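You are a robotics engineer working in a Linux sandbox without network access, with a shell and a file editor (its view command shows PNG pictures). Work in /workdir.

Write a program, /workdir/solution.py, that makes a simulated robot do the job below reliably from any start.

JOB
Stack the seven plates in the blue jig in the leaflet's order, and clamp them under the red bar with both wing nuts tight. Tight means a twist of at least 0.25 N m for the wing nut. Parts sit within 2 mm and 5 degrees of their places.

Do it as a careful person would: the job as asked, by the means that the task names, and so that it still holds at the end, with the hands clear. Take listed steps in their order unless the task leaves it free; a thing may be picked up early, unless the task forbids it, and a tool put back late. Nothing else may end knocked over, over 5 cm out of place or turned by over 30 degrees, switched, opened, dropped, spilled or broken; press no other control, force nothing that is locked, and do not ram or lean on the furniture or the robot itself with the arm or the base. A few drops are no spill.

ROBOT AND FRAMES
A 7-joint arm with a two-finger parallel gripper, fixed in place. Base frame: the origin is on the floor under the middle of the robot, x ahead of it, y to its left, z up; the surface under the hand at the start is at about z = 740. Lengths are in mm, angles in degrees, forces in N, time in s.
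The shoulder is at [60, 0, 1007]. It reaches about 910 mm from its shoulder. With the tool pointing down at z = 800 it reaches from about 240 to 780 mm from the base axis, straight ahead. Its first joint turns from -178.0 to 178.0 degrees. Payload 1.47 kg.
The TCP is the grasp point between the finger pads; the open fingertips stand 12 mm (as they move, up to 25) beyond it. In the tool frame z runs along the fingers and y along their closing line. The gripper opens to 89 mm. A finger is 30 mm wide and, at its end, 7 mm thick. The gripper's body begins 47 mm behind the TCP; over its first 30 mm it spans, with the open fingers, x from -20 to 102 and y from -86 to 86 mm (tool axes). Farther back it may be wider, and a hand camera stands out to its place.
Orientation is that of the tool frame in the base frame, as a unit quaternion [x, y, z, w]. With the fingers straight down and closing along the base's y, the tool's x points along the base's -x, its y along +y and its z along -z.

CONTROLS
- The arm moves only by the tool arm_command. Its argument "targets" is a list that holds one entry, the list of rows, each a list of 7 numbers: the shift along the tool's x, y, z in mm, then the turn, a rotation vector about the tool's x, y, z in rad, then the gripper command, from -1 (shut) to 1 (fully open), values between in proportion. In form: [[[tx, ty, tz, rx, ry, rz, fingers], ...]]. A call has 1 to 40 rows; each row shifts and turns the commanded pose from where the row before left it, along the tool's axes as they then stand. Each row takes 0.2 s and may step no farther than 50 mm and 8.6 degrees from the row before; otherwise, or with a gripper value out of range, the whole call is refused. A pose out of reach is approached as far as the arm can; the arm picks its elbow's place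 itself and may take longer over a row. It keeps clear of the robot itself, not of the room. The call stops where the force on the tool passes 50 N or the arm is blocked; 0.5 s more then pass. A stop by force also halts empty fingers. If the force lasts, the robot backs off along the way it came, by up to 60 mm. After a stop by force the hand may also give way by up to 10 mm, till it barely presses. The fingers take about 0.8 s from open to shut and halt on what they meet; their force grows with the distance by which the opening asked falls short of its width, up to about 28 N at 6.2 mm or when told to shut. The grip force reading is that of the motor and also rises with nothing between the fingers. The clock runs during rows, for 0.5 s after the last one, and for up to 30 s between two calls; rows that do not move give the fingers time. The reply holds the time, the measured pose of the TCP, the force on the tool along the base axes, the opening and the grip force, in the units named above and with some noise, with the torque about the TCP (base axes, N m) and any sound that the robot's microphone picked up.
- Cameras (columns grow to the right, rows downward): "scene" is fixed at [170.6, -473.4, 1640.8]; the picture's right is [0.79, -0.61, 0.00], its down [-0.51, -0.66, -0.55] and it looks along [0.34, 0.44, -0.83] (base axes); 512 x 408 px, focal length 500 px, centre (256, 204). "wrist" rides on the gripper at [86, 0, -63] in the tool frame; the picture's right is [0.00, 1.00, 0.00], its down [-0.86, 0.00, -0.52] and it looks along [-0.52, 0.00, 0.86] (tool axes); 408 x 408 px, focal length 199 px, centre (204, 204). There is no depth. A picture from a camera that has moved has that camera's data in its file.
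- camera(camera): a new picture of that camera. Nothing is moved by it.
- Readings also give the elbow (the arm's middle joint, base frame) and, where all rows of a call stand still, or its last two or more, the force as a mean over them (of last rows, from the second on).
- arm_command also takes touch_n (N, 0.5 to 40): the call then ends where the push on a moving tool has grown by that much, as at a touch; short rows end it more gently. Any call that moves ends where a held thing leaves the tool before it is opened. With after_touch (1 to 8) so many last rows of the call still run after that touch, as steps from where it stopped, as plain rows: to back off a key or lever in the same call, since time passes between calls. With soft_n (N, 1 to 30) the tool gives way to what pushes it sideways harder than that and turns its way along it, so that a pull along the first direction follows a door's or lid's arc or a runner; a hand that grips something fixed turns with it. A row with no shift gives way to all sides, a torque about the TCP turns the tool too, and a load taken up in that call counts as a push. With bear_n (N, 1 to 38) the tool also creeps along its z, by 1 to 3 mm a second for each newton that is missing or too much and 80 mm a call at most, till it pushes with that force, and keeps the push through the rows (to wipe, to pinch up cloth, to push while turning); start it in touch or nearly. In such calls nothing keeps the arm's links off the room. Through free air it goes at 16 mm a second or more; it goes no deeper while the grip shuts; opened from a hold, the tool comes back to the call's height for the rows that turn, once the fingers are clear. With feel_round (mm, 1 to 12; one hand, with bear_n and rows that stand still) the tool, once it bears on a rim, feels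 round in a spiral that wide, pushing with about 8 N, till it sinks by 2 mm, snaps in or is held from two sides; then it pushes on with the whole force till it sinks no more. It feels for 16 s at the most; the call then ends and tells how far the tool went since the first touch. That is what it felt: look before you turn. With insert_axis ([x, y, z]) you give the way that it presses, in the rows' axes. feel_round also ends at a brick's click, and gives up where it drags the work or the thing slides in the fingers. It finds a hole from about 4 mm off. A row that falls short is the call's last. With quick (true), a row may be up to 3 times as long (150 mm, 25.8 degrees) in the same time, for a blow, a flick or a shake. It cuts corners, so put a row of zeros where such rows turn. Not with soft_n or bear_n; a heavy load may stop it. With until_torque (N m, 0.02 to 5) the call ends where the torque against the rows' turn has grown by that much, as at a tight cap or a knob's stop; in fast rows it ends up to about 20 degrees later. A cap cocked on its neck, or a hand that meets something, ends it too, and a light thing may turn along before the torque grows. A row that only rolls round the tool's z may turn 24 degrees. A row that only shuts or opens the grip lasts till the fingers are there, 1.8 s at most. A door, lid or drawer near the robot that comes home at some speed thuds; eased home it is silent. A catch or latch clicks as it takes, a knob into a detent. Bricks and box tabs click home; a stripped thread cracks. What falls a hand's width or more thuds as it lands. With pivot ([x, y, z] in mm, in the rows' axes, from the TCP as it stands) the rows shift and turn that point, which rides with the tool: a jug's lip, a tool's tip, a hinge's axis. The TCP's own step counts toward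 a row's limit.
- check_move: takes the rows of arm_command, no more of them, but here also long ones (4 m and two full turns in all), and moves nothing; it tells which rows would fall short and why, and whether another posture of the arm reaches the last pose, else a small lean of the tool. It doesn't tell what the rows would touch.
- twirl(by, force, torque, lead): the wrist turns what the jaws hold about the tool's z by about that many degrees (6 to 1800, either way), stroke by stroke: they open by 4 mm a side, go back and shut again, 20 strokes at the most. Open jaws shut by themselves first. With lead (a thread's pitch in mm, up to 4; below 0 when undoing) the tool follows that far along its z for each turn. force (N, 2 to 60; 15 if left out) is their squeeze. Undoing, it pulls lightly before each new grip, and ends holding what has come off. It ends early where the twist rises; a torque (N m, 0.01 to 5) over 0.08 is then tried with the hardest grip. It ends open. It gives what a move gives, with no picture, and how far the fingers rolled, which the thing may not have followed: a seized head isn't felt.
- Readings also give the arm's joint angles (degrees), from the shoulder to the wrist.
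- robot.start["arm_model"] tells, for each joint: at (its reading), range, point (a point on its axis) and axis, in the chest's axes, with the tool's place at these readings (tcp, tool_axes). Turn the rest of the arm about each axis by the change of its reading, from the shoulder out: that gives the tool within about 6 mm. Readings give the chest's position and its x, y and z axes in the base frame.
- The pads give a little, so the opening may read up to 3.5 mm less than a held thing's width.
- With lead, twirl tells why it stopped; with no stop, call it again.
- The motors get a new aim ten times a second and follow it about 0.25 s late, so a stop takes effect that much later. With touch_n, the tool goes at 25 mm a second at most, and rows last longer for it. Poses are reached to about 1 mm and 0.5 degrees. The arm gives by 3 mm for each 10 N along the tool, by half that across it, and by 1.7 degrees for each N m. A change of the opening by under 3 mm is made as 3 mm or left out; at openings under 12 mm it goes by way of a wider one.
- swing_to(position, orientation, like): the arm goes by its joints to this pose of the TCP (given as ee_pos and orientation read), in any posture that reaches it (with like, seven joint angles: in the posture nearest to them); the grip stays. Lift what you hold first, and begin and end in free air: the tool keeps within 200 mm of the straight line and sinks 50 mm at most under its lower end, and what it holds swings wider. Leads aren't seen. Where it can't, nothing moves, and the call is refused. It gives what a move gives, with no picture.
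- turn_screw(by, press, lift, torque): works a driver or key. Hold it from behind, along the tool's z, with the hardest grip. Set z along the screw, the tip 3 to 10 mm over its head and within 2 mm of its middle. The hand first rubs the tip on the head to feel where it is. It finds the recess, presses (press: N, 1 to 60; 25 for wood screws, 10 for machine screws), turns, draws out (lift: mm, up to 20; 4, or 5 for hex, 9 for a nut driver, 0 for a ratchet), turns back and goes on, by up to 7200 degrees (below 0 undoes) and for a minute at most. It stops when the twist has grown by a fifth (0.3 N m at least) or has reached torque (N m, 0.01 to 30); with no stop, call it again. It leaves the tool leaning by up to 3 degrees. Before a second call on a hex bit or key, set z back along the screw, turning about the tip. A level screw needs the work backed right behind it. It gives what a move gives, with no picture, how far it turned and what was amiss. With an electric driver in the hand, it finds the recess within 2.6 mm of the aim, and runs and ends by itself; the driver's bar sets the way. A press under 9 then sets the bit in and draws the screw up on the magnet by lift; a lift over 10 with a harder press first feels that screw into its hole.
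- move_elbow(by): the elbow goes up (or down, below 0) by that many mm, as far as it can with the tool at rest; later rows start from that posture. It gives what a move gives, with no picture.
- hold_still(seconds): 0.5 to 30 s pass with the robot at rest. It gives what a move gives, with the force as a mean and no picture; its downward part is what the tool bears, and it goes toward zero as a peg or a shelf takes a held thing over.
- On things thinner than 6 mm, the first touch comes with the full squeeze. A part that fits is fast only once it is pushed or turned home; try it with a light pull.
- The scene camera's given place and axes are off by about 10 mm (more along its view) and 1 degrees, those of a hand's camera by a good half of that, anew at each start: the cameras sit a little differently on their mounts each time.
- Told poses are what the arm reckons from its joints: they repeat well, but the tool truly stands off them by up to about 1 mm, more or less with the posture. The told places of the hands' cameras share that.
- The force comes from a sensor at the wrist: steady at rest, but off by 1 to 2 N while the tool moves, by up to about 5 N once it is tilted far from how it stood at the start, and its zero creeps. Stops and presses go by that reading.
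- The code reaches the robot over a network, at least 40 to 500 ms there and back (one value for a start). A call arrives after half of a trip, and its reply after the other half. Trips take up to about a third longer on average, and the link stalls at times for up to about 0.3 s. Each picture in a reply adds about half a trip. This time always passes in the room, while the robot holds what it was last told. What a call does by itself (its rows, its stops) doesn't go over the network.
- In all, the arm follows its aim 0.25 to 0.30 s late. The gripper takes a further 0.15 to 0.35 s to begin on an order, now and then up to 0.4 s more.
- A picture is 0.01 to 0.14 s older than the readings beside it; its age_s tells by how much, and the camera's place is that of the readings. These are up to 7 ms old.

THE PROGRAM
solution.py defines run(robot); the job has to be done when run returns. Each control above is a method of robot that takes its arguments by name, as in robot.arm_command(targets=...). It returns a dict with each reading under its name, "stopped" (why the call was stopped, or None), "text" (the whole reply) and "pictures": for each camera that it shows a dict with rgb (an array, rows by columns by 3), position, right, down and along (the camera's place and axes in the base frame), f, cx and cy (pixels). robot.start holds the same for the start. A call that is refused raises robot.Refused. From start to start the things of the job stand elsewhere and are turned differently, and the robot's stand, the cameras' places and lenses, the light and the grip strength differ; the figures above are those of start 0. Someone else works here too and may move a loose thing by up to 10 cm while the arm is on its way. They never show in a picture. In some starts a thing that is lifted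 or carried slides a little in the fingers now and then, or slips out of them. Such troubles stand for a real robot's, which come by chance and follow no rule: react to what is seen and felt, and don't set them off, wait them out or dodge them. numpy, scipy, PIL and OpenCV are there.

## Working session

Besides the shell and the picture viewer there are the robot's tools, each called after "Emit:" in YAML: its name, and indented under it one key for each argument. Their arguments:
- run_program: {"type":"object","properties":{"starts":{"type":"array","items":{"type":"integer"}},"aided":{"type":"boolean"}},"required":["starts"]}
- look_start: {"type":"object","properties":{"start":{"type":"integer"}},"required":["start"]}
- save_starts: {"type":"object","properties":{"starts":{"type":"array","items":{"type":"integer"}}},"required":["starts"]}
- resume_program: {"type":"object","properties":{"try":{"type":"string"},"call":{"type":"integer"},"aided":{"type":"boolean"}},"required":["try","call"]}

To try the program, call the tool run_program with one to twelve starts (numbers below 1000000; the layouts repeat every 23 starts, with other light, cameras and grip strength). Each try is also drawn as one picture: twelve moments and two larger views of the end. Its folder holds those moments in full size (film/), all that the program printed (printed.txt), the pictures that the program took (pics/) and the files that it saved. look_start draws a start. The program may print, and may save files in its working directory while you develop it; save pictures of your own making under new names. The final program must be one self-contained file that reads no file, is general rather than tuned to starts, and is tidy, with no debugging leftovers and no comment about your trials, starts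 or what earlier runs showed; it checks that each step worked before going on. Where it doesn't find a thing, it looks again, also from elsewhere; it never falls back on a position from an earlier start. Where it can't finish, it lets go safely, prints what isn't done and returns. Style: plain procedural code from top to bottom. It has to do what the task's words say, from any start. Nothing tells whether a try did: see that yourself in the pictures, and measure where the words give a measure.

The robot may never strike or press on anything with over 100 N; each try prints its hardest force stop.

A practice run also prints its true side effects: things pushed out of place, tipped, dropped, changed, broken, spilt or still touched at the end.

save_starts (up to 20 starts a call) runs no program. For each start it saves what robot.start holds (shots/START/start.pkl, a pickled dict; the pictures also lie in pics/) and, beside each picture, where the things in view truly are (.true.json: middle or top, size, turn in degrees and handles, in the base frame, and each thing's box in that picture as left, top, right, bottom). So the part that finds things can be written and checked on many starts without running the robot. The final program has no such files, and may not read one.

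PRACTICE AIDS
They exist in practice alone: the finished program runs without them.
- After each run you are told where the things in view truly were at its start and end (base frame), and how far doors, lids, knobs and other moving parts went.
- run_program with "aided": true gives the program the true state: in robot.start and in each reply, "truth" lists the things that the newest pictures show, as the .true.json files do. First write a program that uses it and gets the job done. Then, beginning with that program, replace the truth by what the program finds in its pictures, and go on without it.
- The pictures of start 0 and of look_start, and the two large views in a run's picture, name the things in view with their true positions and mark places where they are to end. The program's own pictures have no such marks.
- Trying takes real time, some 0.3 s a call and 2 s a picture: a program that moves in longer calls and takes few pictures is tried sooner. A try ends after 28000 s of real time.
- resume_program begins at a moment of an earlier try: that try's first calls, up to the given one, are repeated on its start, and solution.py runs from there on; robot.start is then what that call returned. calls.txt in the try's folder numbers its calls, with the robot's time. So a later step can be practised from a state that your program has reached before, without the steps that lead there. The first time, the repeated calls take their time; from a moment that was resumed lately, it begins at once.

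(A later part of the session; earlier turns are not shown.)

```bash
cd /workdir && sleep 5 && sed -n 1,520p solution.py
```

```text
"""Stack seven plates in the jig, lay the red bar on them and tighten both wing nuts.

Lengths are in mm and angles in degrees. A pose is a 4 x 4 matrix in the base frame. The frame
of a part lies in the middle of its underside, with x along its length.
"""
from collections import Counter
from contextlib import suppress
from functools import cache
from itertools import product
from types import SimpleNamespace

import cv2
import numpy as np
from scipy.spatial import ConvexHull
from scipy.spatial.transform import Rotation

TABLE = 740.0
SHOULDER = np.array([60.0, 0.0, 1007.0])
REST_HEIGHT = 14.0
ROW_PITCH = 60.0
ANVIL_HEIGHT = 24.0
WALL_HEIGHT = 64.4
CLAMP_HEIGHT = 76.0
STUD_HEIGHT = 92.7
STUD_OFFSET = 76.0
WING_TIP_HEIGHT = 17.7
LEAFLET_ORDER = ["black", "copper", "bright", "blued", "bright", "copper", "black"]

# Colours as log(R/G) and log(B/G), counted from the table top's colour.
COLOURS = {"table": (0, 0), "shade": (0.08, 0.03), "wood": (0.2, -0.13), "copper": (0.38, -0.24),
           "red": (0.52, 0.18), "grey": (-0.1, 0.26), "slate": (-0.32, 0.42), "blue": (-0.33, 0.68)}
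CELL = 2.0
MAP = np.stack(np.meshgrid(np.arange(290, 960, CELL), np.arange(-640, 580, CELL), [TABLE],
                           indexing="ij"), -1)[:, :, 0]

now = SimpleNamespace()


class Setback(Exception):
    """A step did not work."""


# ---------------------------------------------------------------- geometry

def frame(place=(0, 0, 0), yaw=0.0, pitch=0.0, roll=0.0):
    pose = np.eye(4)
    pose[:3, :3] = Rotation.from_euler("ZYX", [yaw, pitch, roll], degrees=True).as_matrix()
    pose[:3, 3] = place
    return pose


def nudge(change):
    """The pose, or poses, that a shift (mm) and a rotation vector (rad) stand for."""
    pose = np.tile(np.eye(4), (*change.shape[:-1], 1, 1))
    pose[..., :3, :3] = Rotation.from_rotvec(change[..., 3:]).as_matrix()
    pose[..., :3, 3] = change[..., :3]
    return pose


def carry(pose, points):
    return np.asarray(points) @ pose[:3, :3].T + pose[:3, 3]


def yaw_of(pose):
    return np.degrees(np.arctan2(-pose[0, 1], pose[1, 1]))


def tilt_of(pose):
    return np.degrees(np.arccos(min(1.0, abs(pose[2, 2]))))


def is_flat(pose):
    return pose[2, 2] > np.cos(np.radians(4.5))


def level(pose, height):
    """The pose, laid flat at a height."""
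    return frame([*pose[:2, 3], height], yaw_of(pose))


def middle_of(part):
    return carry(part.pose, [0, 0, KINDS[part.name].height / 2])


def apart(one, other):
    return np.linalg.norm(one[:2, 3] - other[:2, 3])


def wrap(angle, period):
    return (angle + period / 2) % period - period / 2


def box(xs, ys, zs):
    return np.array(list(product(xs, ys, zs)), float)


def ring(x, radius, z):
    angle = np.linspace(0, 2 * np.pi, 24, endpoint=False)
    return np.c_[x + radius * np.cos(angle), radius * np.sin(angle), np.full(24, z)]


def model(solids, holes=(), step=2.0):
    """Points along the edges of convex solids and round holes, with the faces that meet there."""
    faces, rows = [], []
    for corners in solids:
        hull = ConvexHull(corners)
        normal = hull.equations[:, :3]
        faces.append(np.unique(hull.equations.round(5), axis=0))
        for i, k in product(range(len(normal)), range(3)):
            j = hull.neighbors[i, k]
            if j > i and normal[i] @ normal[j] < 0.9999:
                a, b = corners[np.delete(hull.simplices[i], k)]
                length = np.linalg.norm(b - a)
                count = max(1, round(length / step))
                rows += [[a + (b - a) * (n + 0.5) / count, (b - a) / length, normal[i], normal[j]]
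                         for n in range(count)]
    for hole in holes:
        for point in ring(*hole):
            out = (point - [hole[0], 0, hole[2]]) / hole[1]
            rows.append([point, [-out[1], out[0], 0], [0, 0, 1], -out])
    point, along, face_a, face_b = np.array(rows).transpose(1, 0, 2)
    return SimpleNamespace(faces=faces, corners=np.vstack(solids), point=point, along=along,
                           face_a=face_a, face_b=face_b)


def jig_model():
    solids = [box((-97.9, 97.9), (-42, 42), (0, 13.5)),
              box((-50, 50), (-13, 13), (12, ANVIL_HEIGHT))]
    for end in (1, -1):
        solids.append(np.r_[box((end * 50.4, end * 59.9), (-22.2, 22.2), (12, 58)),
                            box((end * 52.3, end * 59.9), (-22.2, 22.2), [WALL_HEIGHT])])
        solids.append(np.r_[ring(end * STUD_OFFSET, 3.8, 12),
                            ring(end * STUD_OFFSET, 3.8, STUD_HEIGHT - 2),
                            ring(end * STUD_OFFSET, 3.0, STUD_HEIGHT)])
        for side in (1, -1):
            solids.append(np.r_[
                box((end * 39.3, end * 59.9), (side * 16.4, side * 22.2), (12, 58)),
                box((end * 39.3, end * 59.9), (side * 18.3, side * 22.2), [WALL_HEIGHT])])
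    return model(solids, step=3.0)


def nut_model():
    profile = [(7, 2), (17.5, 7.4), (20.4, 14.2), (20.4, 21.2), (12.8, 21.2), (7, 11)]
    wings = [np.array([(end * x, y, z) for x, z in profile for y in (-2.3, 2.3)])
             for end in (1, -1)]
    return model([np.r_[ring(0, 9.6, 0), ring(0, 7.5, 13)], *wings], [(0, 4.4, 13)], step=1.2)


def slab_model(length, width, height, holes=()):
    return model([box((-length / 2, length / 2), (-width / 2, width / 2), (0, height))], holes)


def kind(name, colours, length, width, height, proof=0.55, shape=None):
    """A kind of part; proof is how much of its outline a picture has to bear out."""
    return SimpleNamespace(name=name, colours=colours, length=length, width=width, height=height,
                           proof=proof, shape=shape or slab_model(length, width, height))


KINDS = {
    "black": kind("black plate", ["grey"], 100, 32, 9, 0.36),
    "bright": kind("bright plate", ["grey"], 100, 32, 5),
    "copper": kind("copper plate", ["copper"], 100, 32, 4),
    "blued": kind("blued plate", ["blue"], 100, 32, 6),
    "bar": kind("red bar", ["red"], 180, 24, 10, 0.55,
                slab_model(180, 24, 10, [(STUD_OFFSET, 4.6, 10), (-STUD_OFFSET, 4.6, 10)])),
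    "nut": kind("wing nut", ["grey"], 42, 19, 21, 0.3, nut_model()),
}
JIG = jig_model()
LEAFLET = model([np.r_[box((0, 195), (-220, 220), [0]), box([130], (-220, 220), [268])]], step=500)
RAIL = model([box((-6, 6), (-32, 32), (0, REST_HEIGHT))], step=500)
JIG_ROOM = model([box((-98, 98), (-42, 42), (0, 14)),
                  *(box((end * 39, end * 82), (-22, 22), (0, 94)) for end in (1, -1)),
                  *(box((end * 76, end * 92), (-36, 36), (0, 20)) for end in (1, -1))], step=500)
LEANS = np.array([frame(pitch=180 + lean) for lean in range(-24, 55)]
                 + [frame(pitch=180, roll=roll) for roll in (-35, -20, 20, 35)])


def tip_of(opening):
    """How far the fingertips stand beyond the TCP."""
    return np.interp(opening, [0, 20, 32, 49, 67, 89], [24.7, 25.5, 25.3, 23.4, 20.0, 12.7])


def finger(opening, side):
    """Corners round one finger and its links, in the tool frame."""
    inner, tip = opening / 2, tip_of(opening)
    return np.r_[box((-13, 13), (inner, inner + 7), [tip]),
                 box((-16, 16), (inner, inner + 13), [tip - 20]),
                 box((-18, 18), (inner, inner + 40), [-47])] * [1, side, 1]


@cache
def hand(opening):
    """Points on the fingers, the gripper's body, the camera and the wrist, in the tool frame."""
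    side = min(86, opening / 2 + 42)
    return model([finger(opening, 1), finger(opening, -1),
                  box((-20, 20), (-side, side), (-77, -47)),
                  box((20, 104), (-24, 24), (-100, -47)),
                  box((-50, 50), (-70, 70), (-170, -77))], step=9).point


# ---------------------------------------------------------------- fitting models to pictures

def eye_of(picture):
    eye = np.eye(4)
    eye[:3] = np.c_[picture["right"], picture["down"], picture["along"], picture["position"]]
    return eye


def digest(picture, tool, opening):
    """A wrist picture with its edge maps, its colours and the mask of what the hand leaves free."""
    rgb = picture["rgb"].astype(np.float32)
    view = SimpleNamespace(rgb=rgb, eye=eye_of(picture), tool=tool, f=picture["f"],
                           centre=np.array([picture["cx"], picture["cy"]]) - 0.5)
    grey = rgb.mean(2)
    view.bands = np.dstack([grey, rgb[..., 0] - rgb[..., 1], rgb[..., 2] - rgb[..., 1]])
    smooth = cv2.GaussianBlur(view.bands, (0, 0), 0.7)
    gx, gy = (cv2.Sobel(smooth, -1, *way, scale=0.125) for way in ((1, 0), (0, 1)))
    xx, xy, yy = (gx * gx).sum(2), (gx * gy).sum(2), (gy * gy).sum(2)
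    view.faint = 1.5 * np.sqrt(np.median(xx + yy)) + 0.008 * cv2.blur(grey, (7, 7))
    view.grain = np.dstack([xx - yy, 2 * xy]) / (xx + yy + view.faint ** 2)[..., None]
    light = np.log(np.maximum(cv2.GaussianBlur(rgb, (0, 0), 0.6) - 0.6 * np.percentile(grey, 2), 8))
    view.tint = np.dstack([light[..., 0] - light[..., 1], light[..., 2] - light[..., 1],
                           light.mean(2)])
    view.free = np.zeros(grey.shape, np.uint8)
    view.free[2:int(0.9 * len(grey)), 2:-2] = 1
    for side in (1, -1):
        outline = project(view, carry(tool, finger(opening + 1, side)))
        cv2.fillConvexPoly(view.free, cv2.convexHull(outline.round().astype(np.int32)), 0)
    return view


def in_camera(view, points):
    eye = view.eye @ now.mount
    return (points - eye[:3, 3]) @ eye[:3, :3]


def project(view, points):
    local = in_camera(view, points)
    return local[..., :2] / np.maximum(local[..., 2:], 1) * view.f + view.centre


def sample(image, pixels, how=cv2.INTER_LINEAR):
    """Values of an image at an N x M array of pixel places."""
    return cv2.remap(image, pixels.astype(np.float32), None, how)


def outline_of(shape, pose, view):
    """The edge points that a view shows: their model places, pixels and normals in the picture."""
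    eye = carry(np.linalg.inv(pose), (view.eye @ now.mount)[:3, 3])
    facing_a = ((eye - shape.point) * shape.face_a).sum(1) > 0
    facing_b = ((eye - shape.point) * shape.face_b).sum(1) > 0
    sharp = (shape.face_a * shape.face_b).sum(1) < 0.85
    shown = (facing_a != facing_b) | (facing_a & sharp)
    point, along = shape.point[shown], shape.along[shown]
    pixel = project(view, carry(pose, point))
    shown = sample(view.free, pixel[None], cv2.INTER_NEAREST)[0] > 0
    for planes in shape.faces:
        start = planes[:, :3] @ eye + planes[:, 3] + 0.1
        fall = (eye - point) @ planes[:, :3].T + 1e-9
        enter = np.where(fall > 0, start / fall, 0).max(1)
        leave = np.where(fall < 0, start / fall, 1).min(1)
        shown &= enter >= np.minimum(leave, 1)
    way = (project(view, carry(pose, point + along)) - pixel)[shown]
    normal = way[:, ::-1] * [-1, 1] / (np.linalg.norm(way, axis=1, keepdims=True) + 1e-9)
    return point[shown], pixel[shown], normal


def agreement(grain, pixels, normal):
    """From -1 to 1: how well the picture's edges at N x M pixels run the way of N normals."""
    twice = np.c_[normal[:, 0] ** 2 - normal[:, 1] ** 2, 2 * normal[:, 0] * normal[:, 1]]
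    return (sample(grain, pixels) * twice[:, None]).sum(2)


def support(shape, pose, view):
    """From 0 to 1: how well the picture bears out the outline, both along and across a model."""
    point, pixel, normal = outline_of(shape, pose, view)
    if len(point) <= 20:
        return 0.0
    score = agreement(view.grain, pixel[:, None], normal)[:, 0]
    length = np.diff(project(view, carry(pose, [[0, 0, 0], [1, 0, 0]])), axis=0)[0]
    sides = np.abs(normal @ length) < 0.7 * np.linalg.norm(length)
    return np.sqrt(np.prod([max(0, score[on].sum()) / (on.sum() + 1) for on in (sides, ~sides)]))


def scan(shape, poses, views, span, step=1.0):
    """Tries each pose at all shifts up to span along its own axes, and returns the best."""
    steps = [np.arange(-round(s / step), round(s / step) + 1) * step for s in span]
    shifts = np.stack(np.meshgrid(*steps), -1).reshape(-1, 3)
    scores = np.zeros((len(poses), len(shifts)))
    for (pose, score), view in product(zip(poses, scores), views):
        point, _, normal = outline_of(shape, pose, view)
        if len(point) > 20:
            some = slice(None, None, 1 + len(point) // 200)
            moved = carry(pose, point[some])[:, None] + shifts @ pose[:3, :3].T
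            agreed = agreement(view.grain, project(view, moved), normal[some])
            score += agreed.mean(0) * np.sqrt(len(point))
    i, k = np.unravel_index(scores.argmax(), scores.shape)
    return poses[i] @ frame(shifts[k])


def nearest_edges(view, pixel, normal, reach):
    """For each outline point, the distance to a strong edge near it and that edge's weight."""
    steps = np.arange(-reach - 1, reach + 1.01, 0.5)
    line = pixel[:, None] + steps[:, None] * normal[:, None]
    aside = (normal[:, ::-1] * [-1, 1])[:, None]
    profile = sum(sample(view.bands, line + k * aside, cv2.INTER_CUBIC) for k in (-1, 0, 1)) / 3
    slope = np.linalg.norm(profile[:, 2:] - profile[:, :-2], axis=2)
    left, middle, right, steps = slope[:, :-2], slope[:, 1:-1], slope[:, 2:], steps[2:-2]
    strength = middle ** 2 / (middle ** 2 + 4 * sample(view.faint, pixel[:, None]) ** 2)
    strength *= (middle >= left) & (middle >= right)
    pick = np.arange(len(pixel)), (strength * np.exp(-(steps / reach) ** 2)).argmax(1)
    part = 0.25 * (left - right) / np.minimum(left - 2 * middle + right, -1e-6)
    return steps[pick[1]] + part[pick].clip(-0.25, 0.25), strength[pick]


def fit(shape, pose, views, leeway, mount_leeway=(1e-4,) * 6, reaches=(3, 3, 2, 2, 2, 1.5)):
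    """Draws a pose, and if asked the camera's mount, onto the edges in the views.

    A leeway tells how far the guess may be off: three shifts and three turns, in its own axes.
    """
    prior = 1 / (np.r_[leeway, mount_leeway] * np.tile([1, 1, 1, *np.radians([1, 1, 1])], 2)) ** 2
    guess, mount, change = pose, now.mount, np.zeros(12)
    for reach in reaches:
        rows, gaps, weights = [np.zeros((0, 12))], [[]], [[]]
        for view in views:
            point, pixel, normal = outline_of(shape, pose, view)
            if len(point) > 20:
                gap, weight = nearest_edges(view, pixel, normal, reach)
                local = in_camera(view, carry(pose, point))
                depth = local[:, 2:]
                pull = np.c_[normal, -(normal * local[:, :2] / depth).sum(1)] * view.f / depth
                own = pull @ (view.eye @ now.mount)[:3, :3].T @ pose[:3, :3]
                rows.append(np.c_[own, np.cross(point, own), -pull, np.cross(pull, local)])
                gaps.append(gap)
                weights.append(weight)
        rows, gaps, weights = np.vstack(rows), np.hstack(gaps), np.hstack(weights)
        step = np.zeros(12)
        for _ in range(4):
            trust = weights / (1 + ((gaps - rows @ step) / (0.3 * reach)) ** 2)
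            step = np.linalg.solve((rows.T * trust) @ rows + np.diag(prior),
                                   (rows.T * trust) @ gaps - prior * change)
        change += step
        pose = guess @ nudge(change[:6])
        now.mount = mount @ nudge(change[6:])
    return pose


# ---------------------------------------------------------------- finding things on the table

def learn_table(views):
    """Takes the colour of the table top as the reference for all other colours."""
    middle = MAP[40:260:4, 110:530:4]
    tints = []
    for view in views:
        pixels = project(view, middle)
        tints.append(sample(view.tint, pixels)[sample(view.free, pixels, cv2.INTER_NEAREST) > 0])
    now.table_tint = np.median(np.vstack(tints), 0)


def colour_of(tint):
    """The place in COLOURS of the nearest colour."""
    own = (tint - now.table_tint)[..., None, :2]
    return ((own - list(COLOURS.values())) ** 2).sum(-1).argmin(-1)


def shows(view, colours):
    """The mask of the pixels that have one of these colours."""
    wanted = [list(COLOURS).index(name) for name in colours]
    return np.isin(colour_of(view.tint), wanted).astype(np.float32)


def plan_of(views, masks, height):
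    """A plan of the table at a height: the share of the views whose masks are on there."""
    hits, looks = np.zeros((2, *MAP.shape[:2]), np.float32)
    for view, mask in zip(views, masks):
        pixels = project(view, MAP + [0, 0, height])
        free = sample(cv2.erode(view.free, np.ones((9, 9))), pixels, cv2.INTER_NEAREST)
        weight = free * np.linalg.norm(MAP - view.eye[:3, 3], axis=2) ** -2 * 1e5
        hits += weight * sample(mask, pixels)
        looks += weight
    return hits / (looks + 0.01)


def colour_map(views, colours, height):
    return plan_of(views, [shows(view, colours) for view in views], height)


def patches(plan, inside, around, yaws, count, spacing):
    """The best poses for a patch whose inside is on in the plan and whose surround is off.

    Both are rectangles (x from, x to, y from, y to) in the patch's frame.
    """
    half = int(np.hypot(*np.abs(around).reshape(2, 2).max(1)) / CELL) + 1
    grid = np.mgrid[-half:half + 1, -half:half + 1] * CELL
    best, best_yaw = np.full(plan.shape, -1.0), np.zeros(plan.shape)
    for yaw in yaws:
        x, y = np.tensordot(frame(yaw=-yaw)[:2, :2], grid, 1)
        core, whole = ((x >= r[0]) & (x <= r[1]) & (y >= r[2]) & (y <= r[3])
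                       for r in (inside, around))
        kernel = core / core.sum() - 1.7 * (whole & ~core) / (whole & ~core).sum()
        score = cv2.filter2D(plan, -1, kernel.astype(np.float32), borderType=cv2.BORDER_REPLICATE)
        best_yaw[score > best] = yaw
        best = np.maximum(best, score)
    found = []
    while len(found) < count and best.max() > 0.06:
        cell = np.unravel_index(best.argmax(), best.shape)
        found.append(frame(MAP[cell], best_yaw[cell]))
        best[np.linalg.norm(MAP - MAP[cell], axis=2) < spacing] = -1
    return found


def best_views(shape, pose, views, count):
    """The views that show most of a thing, and from nearest."""
    shown = [len(outline_of(shape, pose, view)[0]) for view in views]
    worth = [n / np.linalg.norm(view.eye[:3, 3] - pose[:3, 3]) for n, view in zip(shown, views)]
    enough = max(20, 0.6 * max(shown))
    return [views[i] for i in np.argsort(worth)[::-1][:count] if shown[i] > enough]


def borne_out(part, views):
    """How well the views that show a part best bear out its pose."""
    shape = KINDS[part.name].shape
    near = best_views(shape, part.pose, views, 3)
    return np.mean(sorted(support(shape, part.pose, view) for view in near)[-2:] or 0)


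def find_jig(views):
    plan = colour_map(views, ["grey", "slate", "blue"], 13) + colour_map(views, ["slate"], 13)
    best, top = None, 0.3
    for guess in patches(plan, (-98, 98, -42, 42), (-114, 114, -58, 58), range(0, 180, 5), 3, 80):
        for view in best_views(JIG, guess, views, 2):
            pose = scan(JIG, [guess @ frame(yaw=a) for a in range(-4, 5, 2)], [view], (14, 14, 0))
            pose = fit(JIG, pose, [view], (5, 5, 5, 1, 1, 3))
            if support(JIG, pose, view) > top:
                best, top = level(pose, TABLE), support(JIG, pose, view)
    return best


def find_leaflet(views):
    """The middle of the leaflet's foot, with x pointing to its back."""
    plan = colour_map(views, ["grey", "slate", "blue", "red"], 0)
    plan[MAP[..., 0] < now.jig[0, 3] + 50] = 0
    found = patches(plan, (0, 24, -210, 210), (-24, 24, -240, 240), range(-40, 41, 2), 1, 100)
    return found[0] if found else frame([now.jig[0, 3] + 150, now.jig[1, 3], TABLE])


def face_tint(what, pose, view):
    """The colour of a slab's top face."""
    spots = box(np.linspace(-0.35, 0.35, 15) * what.length, (-7, 0, 7), [what.height])
    return np.median(sample(view.tint, project(view, carry(pose, spots))[None])[0], 0)


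def lying(what, guess, views, heights=(0, REST_HEIGHT)):
    """Fits a part that lies flat near the guess, on the table or on a rest."""
    turns = range(0, 180, 8) if what is KINDS["nut"] else range(-6, 7, 2)
    poses = [level(guess, TABLE + height) @ frame(yaw=turn) for height in heights for turn in turns]
    pose = scan(what.shape, poses, views, (9, 9, 0))
    return fit(what.shape, pose, views, (3, 3, 0.1, 0.1, 0.1, 5))


def covers(pose, xs, ys, points):
    """Whether points lie over a rectangle in a pose's frame."""
    local = carry(np.linalg.inv(pose), points)
    return ((local[..., 0] > xs[0]) & (local[..., 0] < xs[1])
            & (local[..., 1] > ys[0]) & (local[..., 1] < ys[1]))


def find_shapes(what, colours, views, count, heights, others=()):
    """The poses of flat-lying things of a shape that show such a colour or lie in a row."""
    length, width = what.length / 2, what.width / 2
    taken = [(now.jig, (-100, 100), (-45, 45)), (now.leaflet, (-2, 400), (-230, 230))]
    taken += [(pose, np.array([-0.55, 0.55]) * KINDS[name].length, (-20, 20))
              for name, pose in others]
    free = ~np.any([covers(*area, MAP) for area in taken], 0)
    plans = [np.sqrt(colour_map(views, [colour], 16)) for colour in colours]
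    inside = np.array([-length, length, -width, width])
    patch = inside, inside + [-10, 10, -10, 10], range(0, 180, 5), 2 * count + 2, 35
    if what is KINDS["nut"]:
        plans.append(plan_of(views, [(view.grain ** 2).sum(2) for view in views], 10))
        patch = (-12, 12, -12, 12), (-30, 30, -30, 30), [0], 4 * count, 30
    guesses, found = [guess for plan in plans for guess in patches(plan * free, *patch)], []
    while guesses:
        guess = guesses.pop(0)
        near = best_views(what.shape, guess, views, 3)
        if (not near or any(covers(*area, guess[:3, 3]) for area in taken)
                or any(apart(guess, pose) < 8 for _, pose in found)):
            continue
        pose = lying(what, guess, near, heights)
        score = np.mean(sorted(support(what.shape, pose, view) for view in near)[-2:])
        if score > what.proof and all(apart(pose, other) > 3 for _, other in found):
            found.append((score, pose))
            if what is KINDS["bright"]:
                guesses += [pose @ frame([0, side * ROW_PITCH, 0]) for side in (1, -1)]
    kept = []
    for _, pose in sorted(found, key=lambda entry: -entry[0]):
        middle = carry(pose, box(np.linspace(-0.8, 0.8, 9) * length, [0], [0]))
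        if not any(covers(other, (-length, length), (-width - 6, width + 6), middle).any()
                   for other in kept):
            kept.append(pose)
    return kept


def find_plates(views, others):
    """Names and poses of the loose plates; their colour, shade and thickness tell the kind."""
    plate, plates, greys = KINDS["bright"], [], []
    for pose in find_shapes(plate, ["grey", "copper", "blue"], views, 4, (0, 4, 14, 18), others):
        near = best_views(plate.shape, pose, views, 8)
        tints = np.array([face_tint(plate, pose, view) for view in near]) - now.table_tint
        warmth, light = tints[:, 0] - tints[:, 1], np.median(tints[:, 2])
        thick = (pose[2, 3] - TABLE + 2) % REST_HEIGHT > 4
        if warmth.max() > (0.42 if light < 0.1 else -0.05):
            plates.append(("copper", pose))
        elif warmth.min() < -0.7:
            plates.append(("blued", pose))
        elif np.median(warmth) < -0.15:
            greys.append((light - 0.35 * thick, pose))
    greys.sort(key=lambda entry: entry[0])
    blacks = now.todo.count("black")
    if len(greys) != blacks + now.todo.count("bright"):
        blacks = sum(light < -0.55 for light, _ in greys)
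```

```bash
cd /workdir && sed -n 520,960p solution.py
```

```text
        blacks = sum(light < -0.55 for light, _ in greys)
    plates += [("black" if i < blacks else "bright", pose) for i, (_, pose) in enumerate(greys)]
    return [(name, lying(KINDS[name], pose, best_views(plate.shape, pose, views, 3)))
            for name, pose in plates]


def find_parts(views):
    """The loose parts that the views show best, and of each kind no more than are needed."""
    found = [("bar", pose) for pose in find_shapes(KINDS["bar"], ["red"], views, 1, (0, 14))[:1]]
    found += find_plates(views, found)
    found += [("nut", pose) for pose in find_shapes(KINDS["nut"], ["grey"], views, 2, [0], found)]
    parts = [SimpleNamespace(name=name, pose=pose) for name, pose in found]
    parts = [part for part in parts if borne_out(part, views) > KINDS[part.name].proof]
    parts.sort(key=lambda part: -borne_out(part, views))
    return [part for name, count in Counter(now.todo).items()
            for part in [part for part in parts if part.name == name][:count]]

# ---------------------------------------------------------------- moving the arm

def downward(place, yaw, lean=0.0):
    """A tool pose with the fingers down; a lean points them toward the camera's side."""
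    return frame(place, yaw, 180 + lean)


def raised(pose, by):
    return frame([0, 0, by]) @ pose


def bearing(pose):
    return np.degrees(np.arctan2(pose[1, 3], pose[0, 3] - SHOULDER[0]))


def wrist_turn(pose):
    """Where a tool pose lies in the last joint's range, from 0 to 360."""
    return (bearing(pose) - yaw_of(pose)) % 360


def overreach(pose):
    """By how much a tool pose is too far for the arm; below 0 where it is within reach."""
    arm = carry(pose, [0, 0, -246.8]) - SHOULDER
    along = arm @ pose[:3, 2]
    return np.hypot(along, np.linalg.norm(arm - along * pose[:3, 2]) - 76) - 636


def drawn_in(pose):
    """The pose, moved toward the robot as far as is needed to reach it."""
    while overreach(pose) > 0 and pose[0, 3] > 200:
        pose = frame(carry(frame(yaw=bearing(pose)), [-3, 0, 0])) @ pose
    return pose


def lifted(pose, height):
    """The pose, raised to a height at least."""
    return drawn_in(raised(pose, max(0, height - pose[2, 3])))


def way(start, goal, step=40.0, turn=8.0):
    """Poses along a straight line, turning the way that the last joint allows."""
    spin = (bearing(goal) - wrist_turn(goal)) - (bearing(start) - wrist_turn(start))
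    rest = Rotation.from_matrix((frame(yaw=spin) @ start)[:3, :3].T @ goal[:3, :3]).as_rotvec()
    shift = goal[:3, 3] - start[:3, 3]
    count = 1 + int(max(np.linalg.norm(shift) / step,
                        (abs(spin) + np.degrees(np.linalg.norm(rest))) / turn))
    poses = []
    for share in np.arange(1, count + 1) / count:
        poses.append(frame(yaw=spin * share) @ start @ nudge(np.r_[0, 0, 0, rest * share]))
        poses[-1][:3, 3] = start[:3, 3] + shift * share
    return poses


def known_things(jig, but=None):
    """Poses and shapes of all that is known to stand on the table."""
    parts = [(part.pose, KINDS[part.name].shape) for part in now.parts if part is not but]
    things = [(now.leaflet, LEAFLET), (now.jig, jig), *now.fixed, *parts]
    return [(pose, shape) for pose, shape in things if pose is not None]


def gaps(points, jig=JIG_ROOM, but=None):
    """For each point, the gap to the nearest known thing; below 0 inside one."""
    gap = np.full(points.shape[:-1], 99.0)
    for pose, shape in known_things(jig, but):
        local = carry(np.linalg.inv(pose), points)
        for planes in shape.faces:
            gap = np.minimum(gap, (local @ planes[:, :3].T + planes[:, 3]).max(-1))
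    return gap


def note(reply):
    """Keeps a reply's readings, and tells whether the call ran to its end."""
    now.tool = np.eye(4)
    now.tool[:3] = np.c_[Rotation.from_quat(reply["orientation"]).as_matrix(), reply["ee_pos"]]
    now.opening, now.joints = reply["opening"], reply["joint angles"]
    now.force, now.torque = np.array(reply["contact_force"]), np.array(reply["ft_torque"])
    return not reply.get("stopped")


def follow(poses, **options):
    """Moves through poses, and tells whether the last one was reached without a stop."""
    rows = []
    for before, after in zip([now.tool, *poses], poses):
        step = np.linalg.inv(before) @ after
        turn = Rotation.from_matrix(step[:3, :3]).as_rotvec()
        rows.append(np.r_[step[:3, 3], turn, now.fingers].tolist())
    for i in range(0, len(rows), 40):
        reply = now.robot.arm_command(targets=[rows[i:i + 40]], **options)
        if not note(reply):
            return False
        if "out of reach" in reply["text"] and np.linalg.norm((now.tool - poses[-1])[:3, 3]) > 3:
            raise Setback("the arm does not reach that far")
    return True


def move(*goals, step=40.0):
    """Moves through free air."""
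    poses = [now.tool]
    for goal in goals:
        poses += way(poses[-1], goal, step)
    if not follow(poses[1:] + poses[-1:]):
        raise Setback("a move was cut short")


def settle(goal):
    """Comes down onto a pose in steps, each of which corrects what the arm missed before."""
    for above in (7, 2, 1, 0.5, 0, 0):
        move(raised(goal, above))
        miss = np.linalg.inv(goal) @ now.tool
        if above < 7 and apart(goal, now.tool) < 0.5 and abs(yaw_of(miss)) < 0.4:
            break


def feel(goal, force, step):
    """Moves slowly until a touch, and tells whether the goal was reached without one."""
    return follow(way(now.tool, goal, step), touch_n=force)


def unwind():
    """Swings the arm, high over the table, into the posture with the elbow up."""
    home = downward([450, now.tool[1, 3] / 2, 1070], -180)
    quaternion = Rotation.from_matrix(home[:3, :3]).as_quat().tolist()
    for yaw in (yaw_of(now.tool), -180):
        with suppress(Setback):
            move(lifted(now.tool, 900), downward(home[:3, 3], yaw))
        with suppress(now.robot.Refused):
            note(now.robot.swing_to(position=home[:3, 3].tolist(), orientation=quaternion,
                                    like=[float(bearing(home)), -10, 0, 110, 0, 80, 0]))
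            return


def travel(goal):
    """Goes to a tool pose: up, over and down, on a way that clears the known things."""
    if abs(now.joints[2]) > 72:
        unwind()
    points = hand(round(now.opening))
    if now.load is not None:
        points = np.r_[points, carry(now.load.pose, KINDS[now.load.name].shape.point[::4])]
    best, widest = None, -np.inf
    for height, back in ((880, 0), (920, 0), (920, 50), (970, 50), (970, 120)):
        ends = [frame([-back, 0, max(0, height - pose[2, 3])]) @ pose for pose in (now.tool, goal)]
        across = [drawn_in(pose) for pose in [ends[0], *way(*ends)]]
        gap = gaps(np.vstack([carry(pose, points) for pose in across])).min()
        if gap > widest + 1:
            best, widest = across, gap
        if gap > 12:
            break
    move(*best, goal, step=46.0)


def grip(opening):
    fingers = float(np.clip(opening / 44.45 - 1, -1, 1))
    if fingers != now.fingers:
        now.fingers = fingers
        follow([now.tool])


def wait():
    """Lets the arm come to rest, so that the force is a steady mean."""
    note(now.robot.hold_still(seconds=0.5))


def look():
    """Takes a wrist picture; the camera's place also gives a steadier pose of the tool."""
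    picture = now.robot.camera(camera="wrist")["pictures"]["wrist"]
    now.offsets.append(np.linalg.inv(eye_of(picture)) @ now.tool)
    now.tool = eye_of(picture) @ np.mean(now.offsets, 0)
    return digest(picture, now.tool, now.opening)


# ---------------------------------------------------------------- getting to know the table

def sweep(turn):
    """Pictures of the whole table from above; each turn sees it from other places."""
    rows = [((470, 25), (590, 25)), ((450, 10), (540, 32)), ((480, 35), (610, 12))][turn % 3]
    across = [(280, 70, -140, -350), (290, 130, -40, -220, -400), (220, 20, -180, -380)][turn % 3]
    grip(89)
    views = []
    for (x, lean), ys in zip(rows, (across, across[::-1])):
        for y in ys:
            travel(drawn_in(downward([x, y, 950], -180, lean)))
            views.append(look())
    return views


def measure_jig():
    """Looks at the jig from all round, to fit both its pose and the camera's mount."""
    now.jig = frame(now.jig[:3, 3], 90 + wrap(yaw_of(now.jig) - 90, 180))
    views = []
    for along, across, height, yaw in ((0, 0, 160, 45), (0, -10, 160, 0), (15, -10, 125, 0),
                                       (0, 45, 175, 90), (0, 25, 135, 90), (0, -10, 160, 135),
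                                       (45, -10, 135, 180), (-30, -10, 135, 180),
                                       (0, 0, 165, 180), (0, 0, 120, 180)):
        travel(drawn_in(now.jig @ downward([along, across, height], yaw)))
        views.append(look())
    for _ in range(3):
        places = [scan(JIG, [now.jig], [view], (20, 20, 12), 2)[:3, 3] for view in views]
        now.jig = level(frame(np.mean(places, 0), yaw_of(now.jig)), TABLE)
        for reach in (12, 9, 6, 4, 3, 2):
            now.jig = level(fit(JIG, now.jig, views, (10, 10, 0.01, 0.01, 0.01, 4),
                                (6, 6, 10, 1, 1, 1), (reach,) * 3), TABLE)
    return min(support(JIG, now.jig, view) for view in views) > 0.4


def missing():
    """How many parts of each kind are still to be fitted but have not been found."""
    return Counter(now.todo) - Counter(part.name for part in now.parts)


def take_stock(views):
    """Notes where the leaflet, the parts and their rests are, and tells whether all are there."""
    now.leaflet = find_leaflet(views)
    now.parts = sorted(find_parts(views), key=lambda part: apart(part.pose, now.jig))
    now.fixed = [(part.pose @ frame([x, 0, -REST_HEIGHT]), RAIL)
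                 for part in now.parts for x in (-30, 30)
                 if abs(part.pose[2, 3] - TABLE - REST_HEIGHT) < 4]
    return Counter(now.todo) == Counter(part.name for part in now.parts)


def get_ready():
    """Finds the jig and the parts, looking again from elsewhere while something is missing."""
    unwind()
    for turn in range(3):
        now.mount = np.eye(4)
        views = sweep(turn)
        learn_table(views)
        now.jig = find_jig(views)
        if now.jig is not None:
            now.leaflet = find_leaflet(views)
            if measure_jig():
                break
    else:
        raise Setback("the jig was not found")
    for more in (1, 2):
        if take_stock(views):
            return
        views = views[-10:] + sweep(turn + more)
    take_stock(views)

# ---------------------------------------------------------------- finding a part that has fallen

def unexplained(view, what):
    """A copy of a view without the known things; its mask shows where such a part may be."""
    hidden, known = np.zeros((2, *view.free.shape), np.uint8)
    for pose, shape in known_things(JIG):
        for pixel in outline_of(shape, pose, view)[1]:
            cv2.circle(known, pixel.round().astype(int), 1, 1, -1)
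    leaflet = project(view, carry(now.leaflet, LEAFLET.corners - [4, 0, 0])).clip(-9999, 9999)
    cv2.fillConvexPoly(hidden, cv2.convexHull(leaflet.astype(np.int32)), 1)
    grain = view.grain * ((known | hidden) == 0)[..., None]
    edges = cv2.blur(np.linalg.norm(grain, axis=2) * view.free, (3, 3))
    busy = cv2.dilate(edges, np.ones((25, 25)))
    mask = cv2.blur(shows(view, what.colours), (3, 3)) * (busy > 0.55) * (hidden == 0)
    return SimpleNamespace(**{**vars(view), "grain": cv2.GaussianBlur(grain, (0, 0), 0.9),
                              "mask": mask})


def likeness(what, poses, views):
    """From 0 to 1, for many poses of a part's middle: how well edges and colour fit them."""
    shape = what.shape
    some = np.linspace(0, len(shape.point) - 1, 90).astype(int)
    point = shape.point[some] - [0, 0, what.height / 2]
    turn, place = poses[:, :3, :3], poses[:, None, :3, 3]
    points, along = (vectors @ turn.transpose(0, 2, 1) for vectors in (point, shape.along[some]))
    inner = 0.7 * points[:, ::3] + place
    lengthwise = np.abs(shape.along[some, 0]) > 0.7
    total, looks = np.zeros((2, len(poses)))
    for view in views:
        seen = sample(view.free, project(view, place), cv2.INTER_NEAREST)[:, 0] > 0
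        if seen.any():
            sight = (view.eye[:3, 3] - place[seen]) @ turn[seen] - point
            pixels = project(view, (points + place)[seen])
            shown = (sight * shape.face_a[some]).sum(2) * (sight * shape.face_b[some]).sum(2) < 0
            shown &= sample(view.free, pixels, cv2.INTER_NEAREST) > 0
            x, y = np.moveaxis(project(view, (points + along + place)[seen]) - pixels, 2, 0)
            grain = sample(view.grain, pixels)
            edge = (grain[..., 0] * (y * y - x * x) - grain[..., 1] * 2 * x * y) / (x * x + y * y)
            edge = np.prod([0.1 + np.maximum(0, (edge * on).sum(1)) / (on.sum(1) + 1)
                            for on in (shown & lengthwise, shown & ~lengthwise)], 0) ** 0.5
            colour = sample(view.mask, project(view, inner[seen])).mean(1)
            weight = shown.sum(1) * 1e3 / (sight[:, 0] ** 2).sum(1)
            total[seen] += weight * edge * (0.2 + colour)
            looks[seen] += weight
    room = (gaps(inner, JIG) > 0).mean(1) * (inner[..., 2] > TABLE).all(1)
    return total / (looks + 0.2) * room ** 4


def hunt(what, views, places):
    """Shakes many random poses of a part, round these places, toward what the views show."""
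    rng = np.random.default_rng(len(places))
    poses = np.tile(np.eye(4), (12000, 1, 1))
    poses[:, :3, 3] = rng.choice(places, len(poses)) + rng.normal(0, 3, (len(poses), 3))
    angles = rng.uniform(-180, 180, (len(poses), 3)) * [1, 0.15, 1]
    poses[:, :3, :3] = Rotation.from_euler("ZYX", angles, degrees=True).as_matrix()
    poses = poses[np.argsort(-likeness(what, poses, views))]
    reach = np.array([1, 1, 1, 3 / what.width, 2 / what.length, 2 / what.length])
    for count, size in zip(np.geomspace(400, 20, 30).astype(int), np.geomspace(5, 0.5, 30)):
        change = rng.normal(size=(10 * count, 6)) * (rng.random((10 * count, 6)) < 0.6)
        change[:count] = 0
        tries = poses[:count] @ nudge(change * reach * size).reshape(10, count, 4, 4)
        scores = likeness(what, tries.reshape(-1, 4, 4), views).reshape(10, count)
        poses = tries[scores.argmax(0), np.arange(count)][np.argsort(-scores.max(0))]
    return poses[0] @ frame([0, 0, -what.height / 2])


def spots(views):
    """Points over the table that lie in the views' masks and in nothing known."""
    masks = [view.mask for view in views]
    points = np.vstack([(MAP + [0, 0, height])[plan_of(views, masks, height) > 0.5]
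                        for height in range(4, 108, 8)])
    points = points[covers(now.jig, (-470, 470), (-260, 330), points)]
    gap = gaps(points, JIG)
    return points[(gap > 2) & (np.minimum(gap, points[:, 2] - TABLE) < 30)]


def inspect(name, place):
    """Looks at a place from three sides, and notes a part that lies there in whatever way."""
    what, views = KINDS[name], []
    grip(56)
    for turn in (270, 180, 90):
        tool = downward([*place[:2], max(880, place[2] + 95)], bearing(frame(place)) - turn)
        while gaps(carry(tool, hand(56))).min() < 15:
            tool = frame([-10, 0, 5]) @ tool
        travel(drawn_in(tool))
        views.append(look())
    clues = [unexplained(view, what) for view in views]
    places = np.vstack([place, spots(clues)])
    pose = hunt(what, clues, places[np.linalg.norm(places - place, axis=1) < 40])
    pose = fit(what.shape, pose, views, (2, 2, 2, 5, 3, 3))
    if name != "nut" and pose[2, 2] < 0:
        pose = pose @ frame([0, 0, what.height], roll=180)
    if is_flat(pose):
        pose = level(pose, pose[2, 3])
    poses = lying(what, pose, views, [0]), pose
    part = max((SimpleNamespace(name=name, pose=pose) for pose in poses),
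               key=lambda part: borne_out(part, views))
    if borne_out(part, views) > max(what.proof, 0.35 if name == "nut" else 0.48):
        now.parts.insert(0, part)


def search(name):
    """Sweeps the table, again and from elsewhere, until all parts of a kind are found."""
    what, views = KINDS[name], []
    for turn in range(3):
        views = views[-10:] + sweep(turn)
        now.parts = [part for part in now.parts if borne_out(part, views) > KINDS[part.name].proof]
        for part in find_parts(views):
            if missing()[part.name] and gaps(middle_of(part), JIG) > 0:
                inspect(part.name, middle_of(part))
        clues = [unexplained(view, what) for view in views]
        places = spots(clues)
        for _ in range(4):
            if missing()[name] and len(places):
                place = carry(hunt(what, clues, places), [0, 0, what.height / 2])
                inspect(name, place)
                places = places[np.linalg.norm((places - place)[:, :2], axis=1) > 30]
        if not missing()[name]:
            return

# ---------------------------------------------------------------- picking up

def flat_grasps(part):
    """Ways to take a part that lies flat; with a usable one it can be fitted straight away."""
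    what = KINDS[part.name]
    leans = (0, 4, 8, 12, 16, 20, 24, 28, 33)
    if part.name == "nut":
        ways = [(0, yaw, 0, lean, 42) for yaw in (90, 270) for lean in leans]
        ways += [(20 + abs(twist) / 3, yaw + twist, 0, lean, 18)
                 for yaw in (0, 180) for twist in (0, -25, 25) for lean in leans]
    else:
        ways = [(0.5 * abs(twist), yaw + twist, 0, lean, what.width)
                for yaw in (0, 180) for twist in (0, -10, 10, -20, 20) for lean in leans]
        ways += [(8, yaw, shift, 0, what.width) for yaw in (0, 180) for shift in (-15, 15)]
    for cost, yaw, shift, lean, width in ways:
        sink = np.sin(np.radians(lean))
        low = 2.5 + 11 * sink if part.name == "nut" else what.height - 9.5 + 6 * sink
        tips = part.pose @ downward([shift, 0, low], yaw, lean)
        usable = part.name != "nut" or (width == 42 and lean == 0)
        yield SimpleNamespace(cost=cost + lean, tips=tips, width=width, opening=min(width + 18, 56),
                              twist=wrap(yaw, 90), rough=False, usable=usable)


def righting(held):
    """The lean of the tool, of those possible near the table, that brings a part most level."""
    return LEANS[(LEANS @ held)[:, 2, 2].argmax()]


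def rough_grasps(part):
    """Ways to get hold of a part however it lies, good enough to put it down elsewhere."""
    what, pose = KINDS[part.name], part.pose
    heading = np.degrees(np.arctan2(pose[1, 0], pose[0, 0]))
    if part.name == "nut":
        ways = [*product([0], [(0, 0, WING_TIP_HEIGHT)], (90, 270), range(-24, 49, 8)),
                *product([60], [(0, 0, 8)], range(0, 360, 45), (-24, 0, 24, 48))]
    else:
        ways = [(abs(shift) / 2, (shift, 0, what.height / 2), yaw, lean)
                for shift, yaw, lean in product(range(-48, 49, 12), (0, 180), (0, 15, 30))]
    for (cost, point, yaw, lean), depth, slack in product(ways, (10, 6, 3), (18, 10)):
        tips = downward(carry(pose, point), heading + yaw, lean)
        tips = tips @ frame([np.clip(0.75 * lean, -12, 12), 0, depth])
        held = np.linalg.inv(tips) @ pose
        width = np.ptp(carry(held, what.shape.corners)[:, 1])
        askew = np.degrees(np.arccos(min(1, (righting(held) @ held)[2, 2])))
        cost += 140 - 3 * depth - slack + abs(lean) / 3 + max(0, askew - 25) / 2
        yield SimpleNamespace(cost=cost, tips=tips, width=width, opening=round(width + slack),
                              twist=0, rough=True, usable=False)


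def best_grasp(part):
    """The grasp that is within reach, keeps clear of other things and costs least."""
    grasps = [*rough_grasps(part), *(flat_grasps(part) if is_flat(part.pose) else [])]
    best, lowest = None, np.inf
    for grasp in sorted(grasps, key=lambda grasp: grasp.cost):
        if grasp.cost > lowest:
            break
        edge = carry(grasp.tips, box((-15, 15), (-grasp.width / 2, grasp.width / 2), [0]))
        excess = max(0, TABLE + 0.2 - edge[:, 2].min()) / -grasp.tips[2, 2]
        grasp.tool = tool = grasp.tips @ frame([0, 0, -tip_of(grasp.width) - excess])
        if overreach(tool) < 0 and 15 < wrist_turn(tool) < 345:
            points = carry(tool, hand(grasp.opening))
            gap = min(gaps(points, but=part).min(), points[:, 2].min() - TABLE + 4)
            cost = grasp.cost + 8 * max(0, 4 - gap) + 40 * max(0, 1 - gap)
            cost += abs(wrist_turn(tool) - 180) / 90
            cost += 60 * sum(apart(tool, failed) < 10 for failed in now.failed)
```

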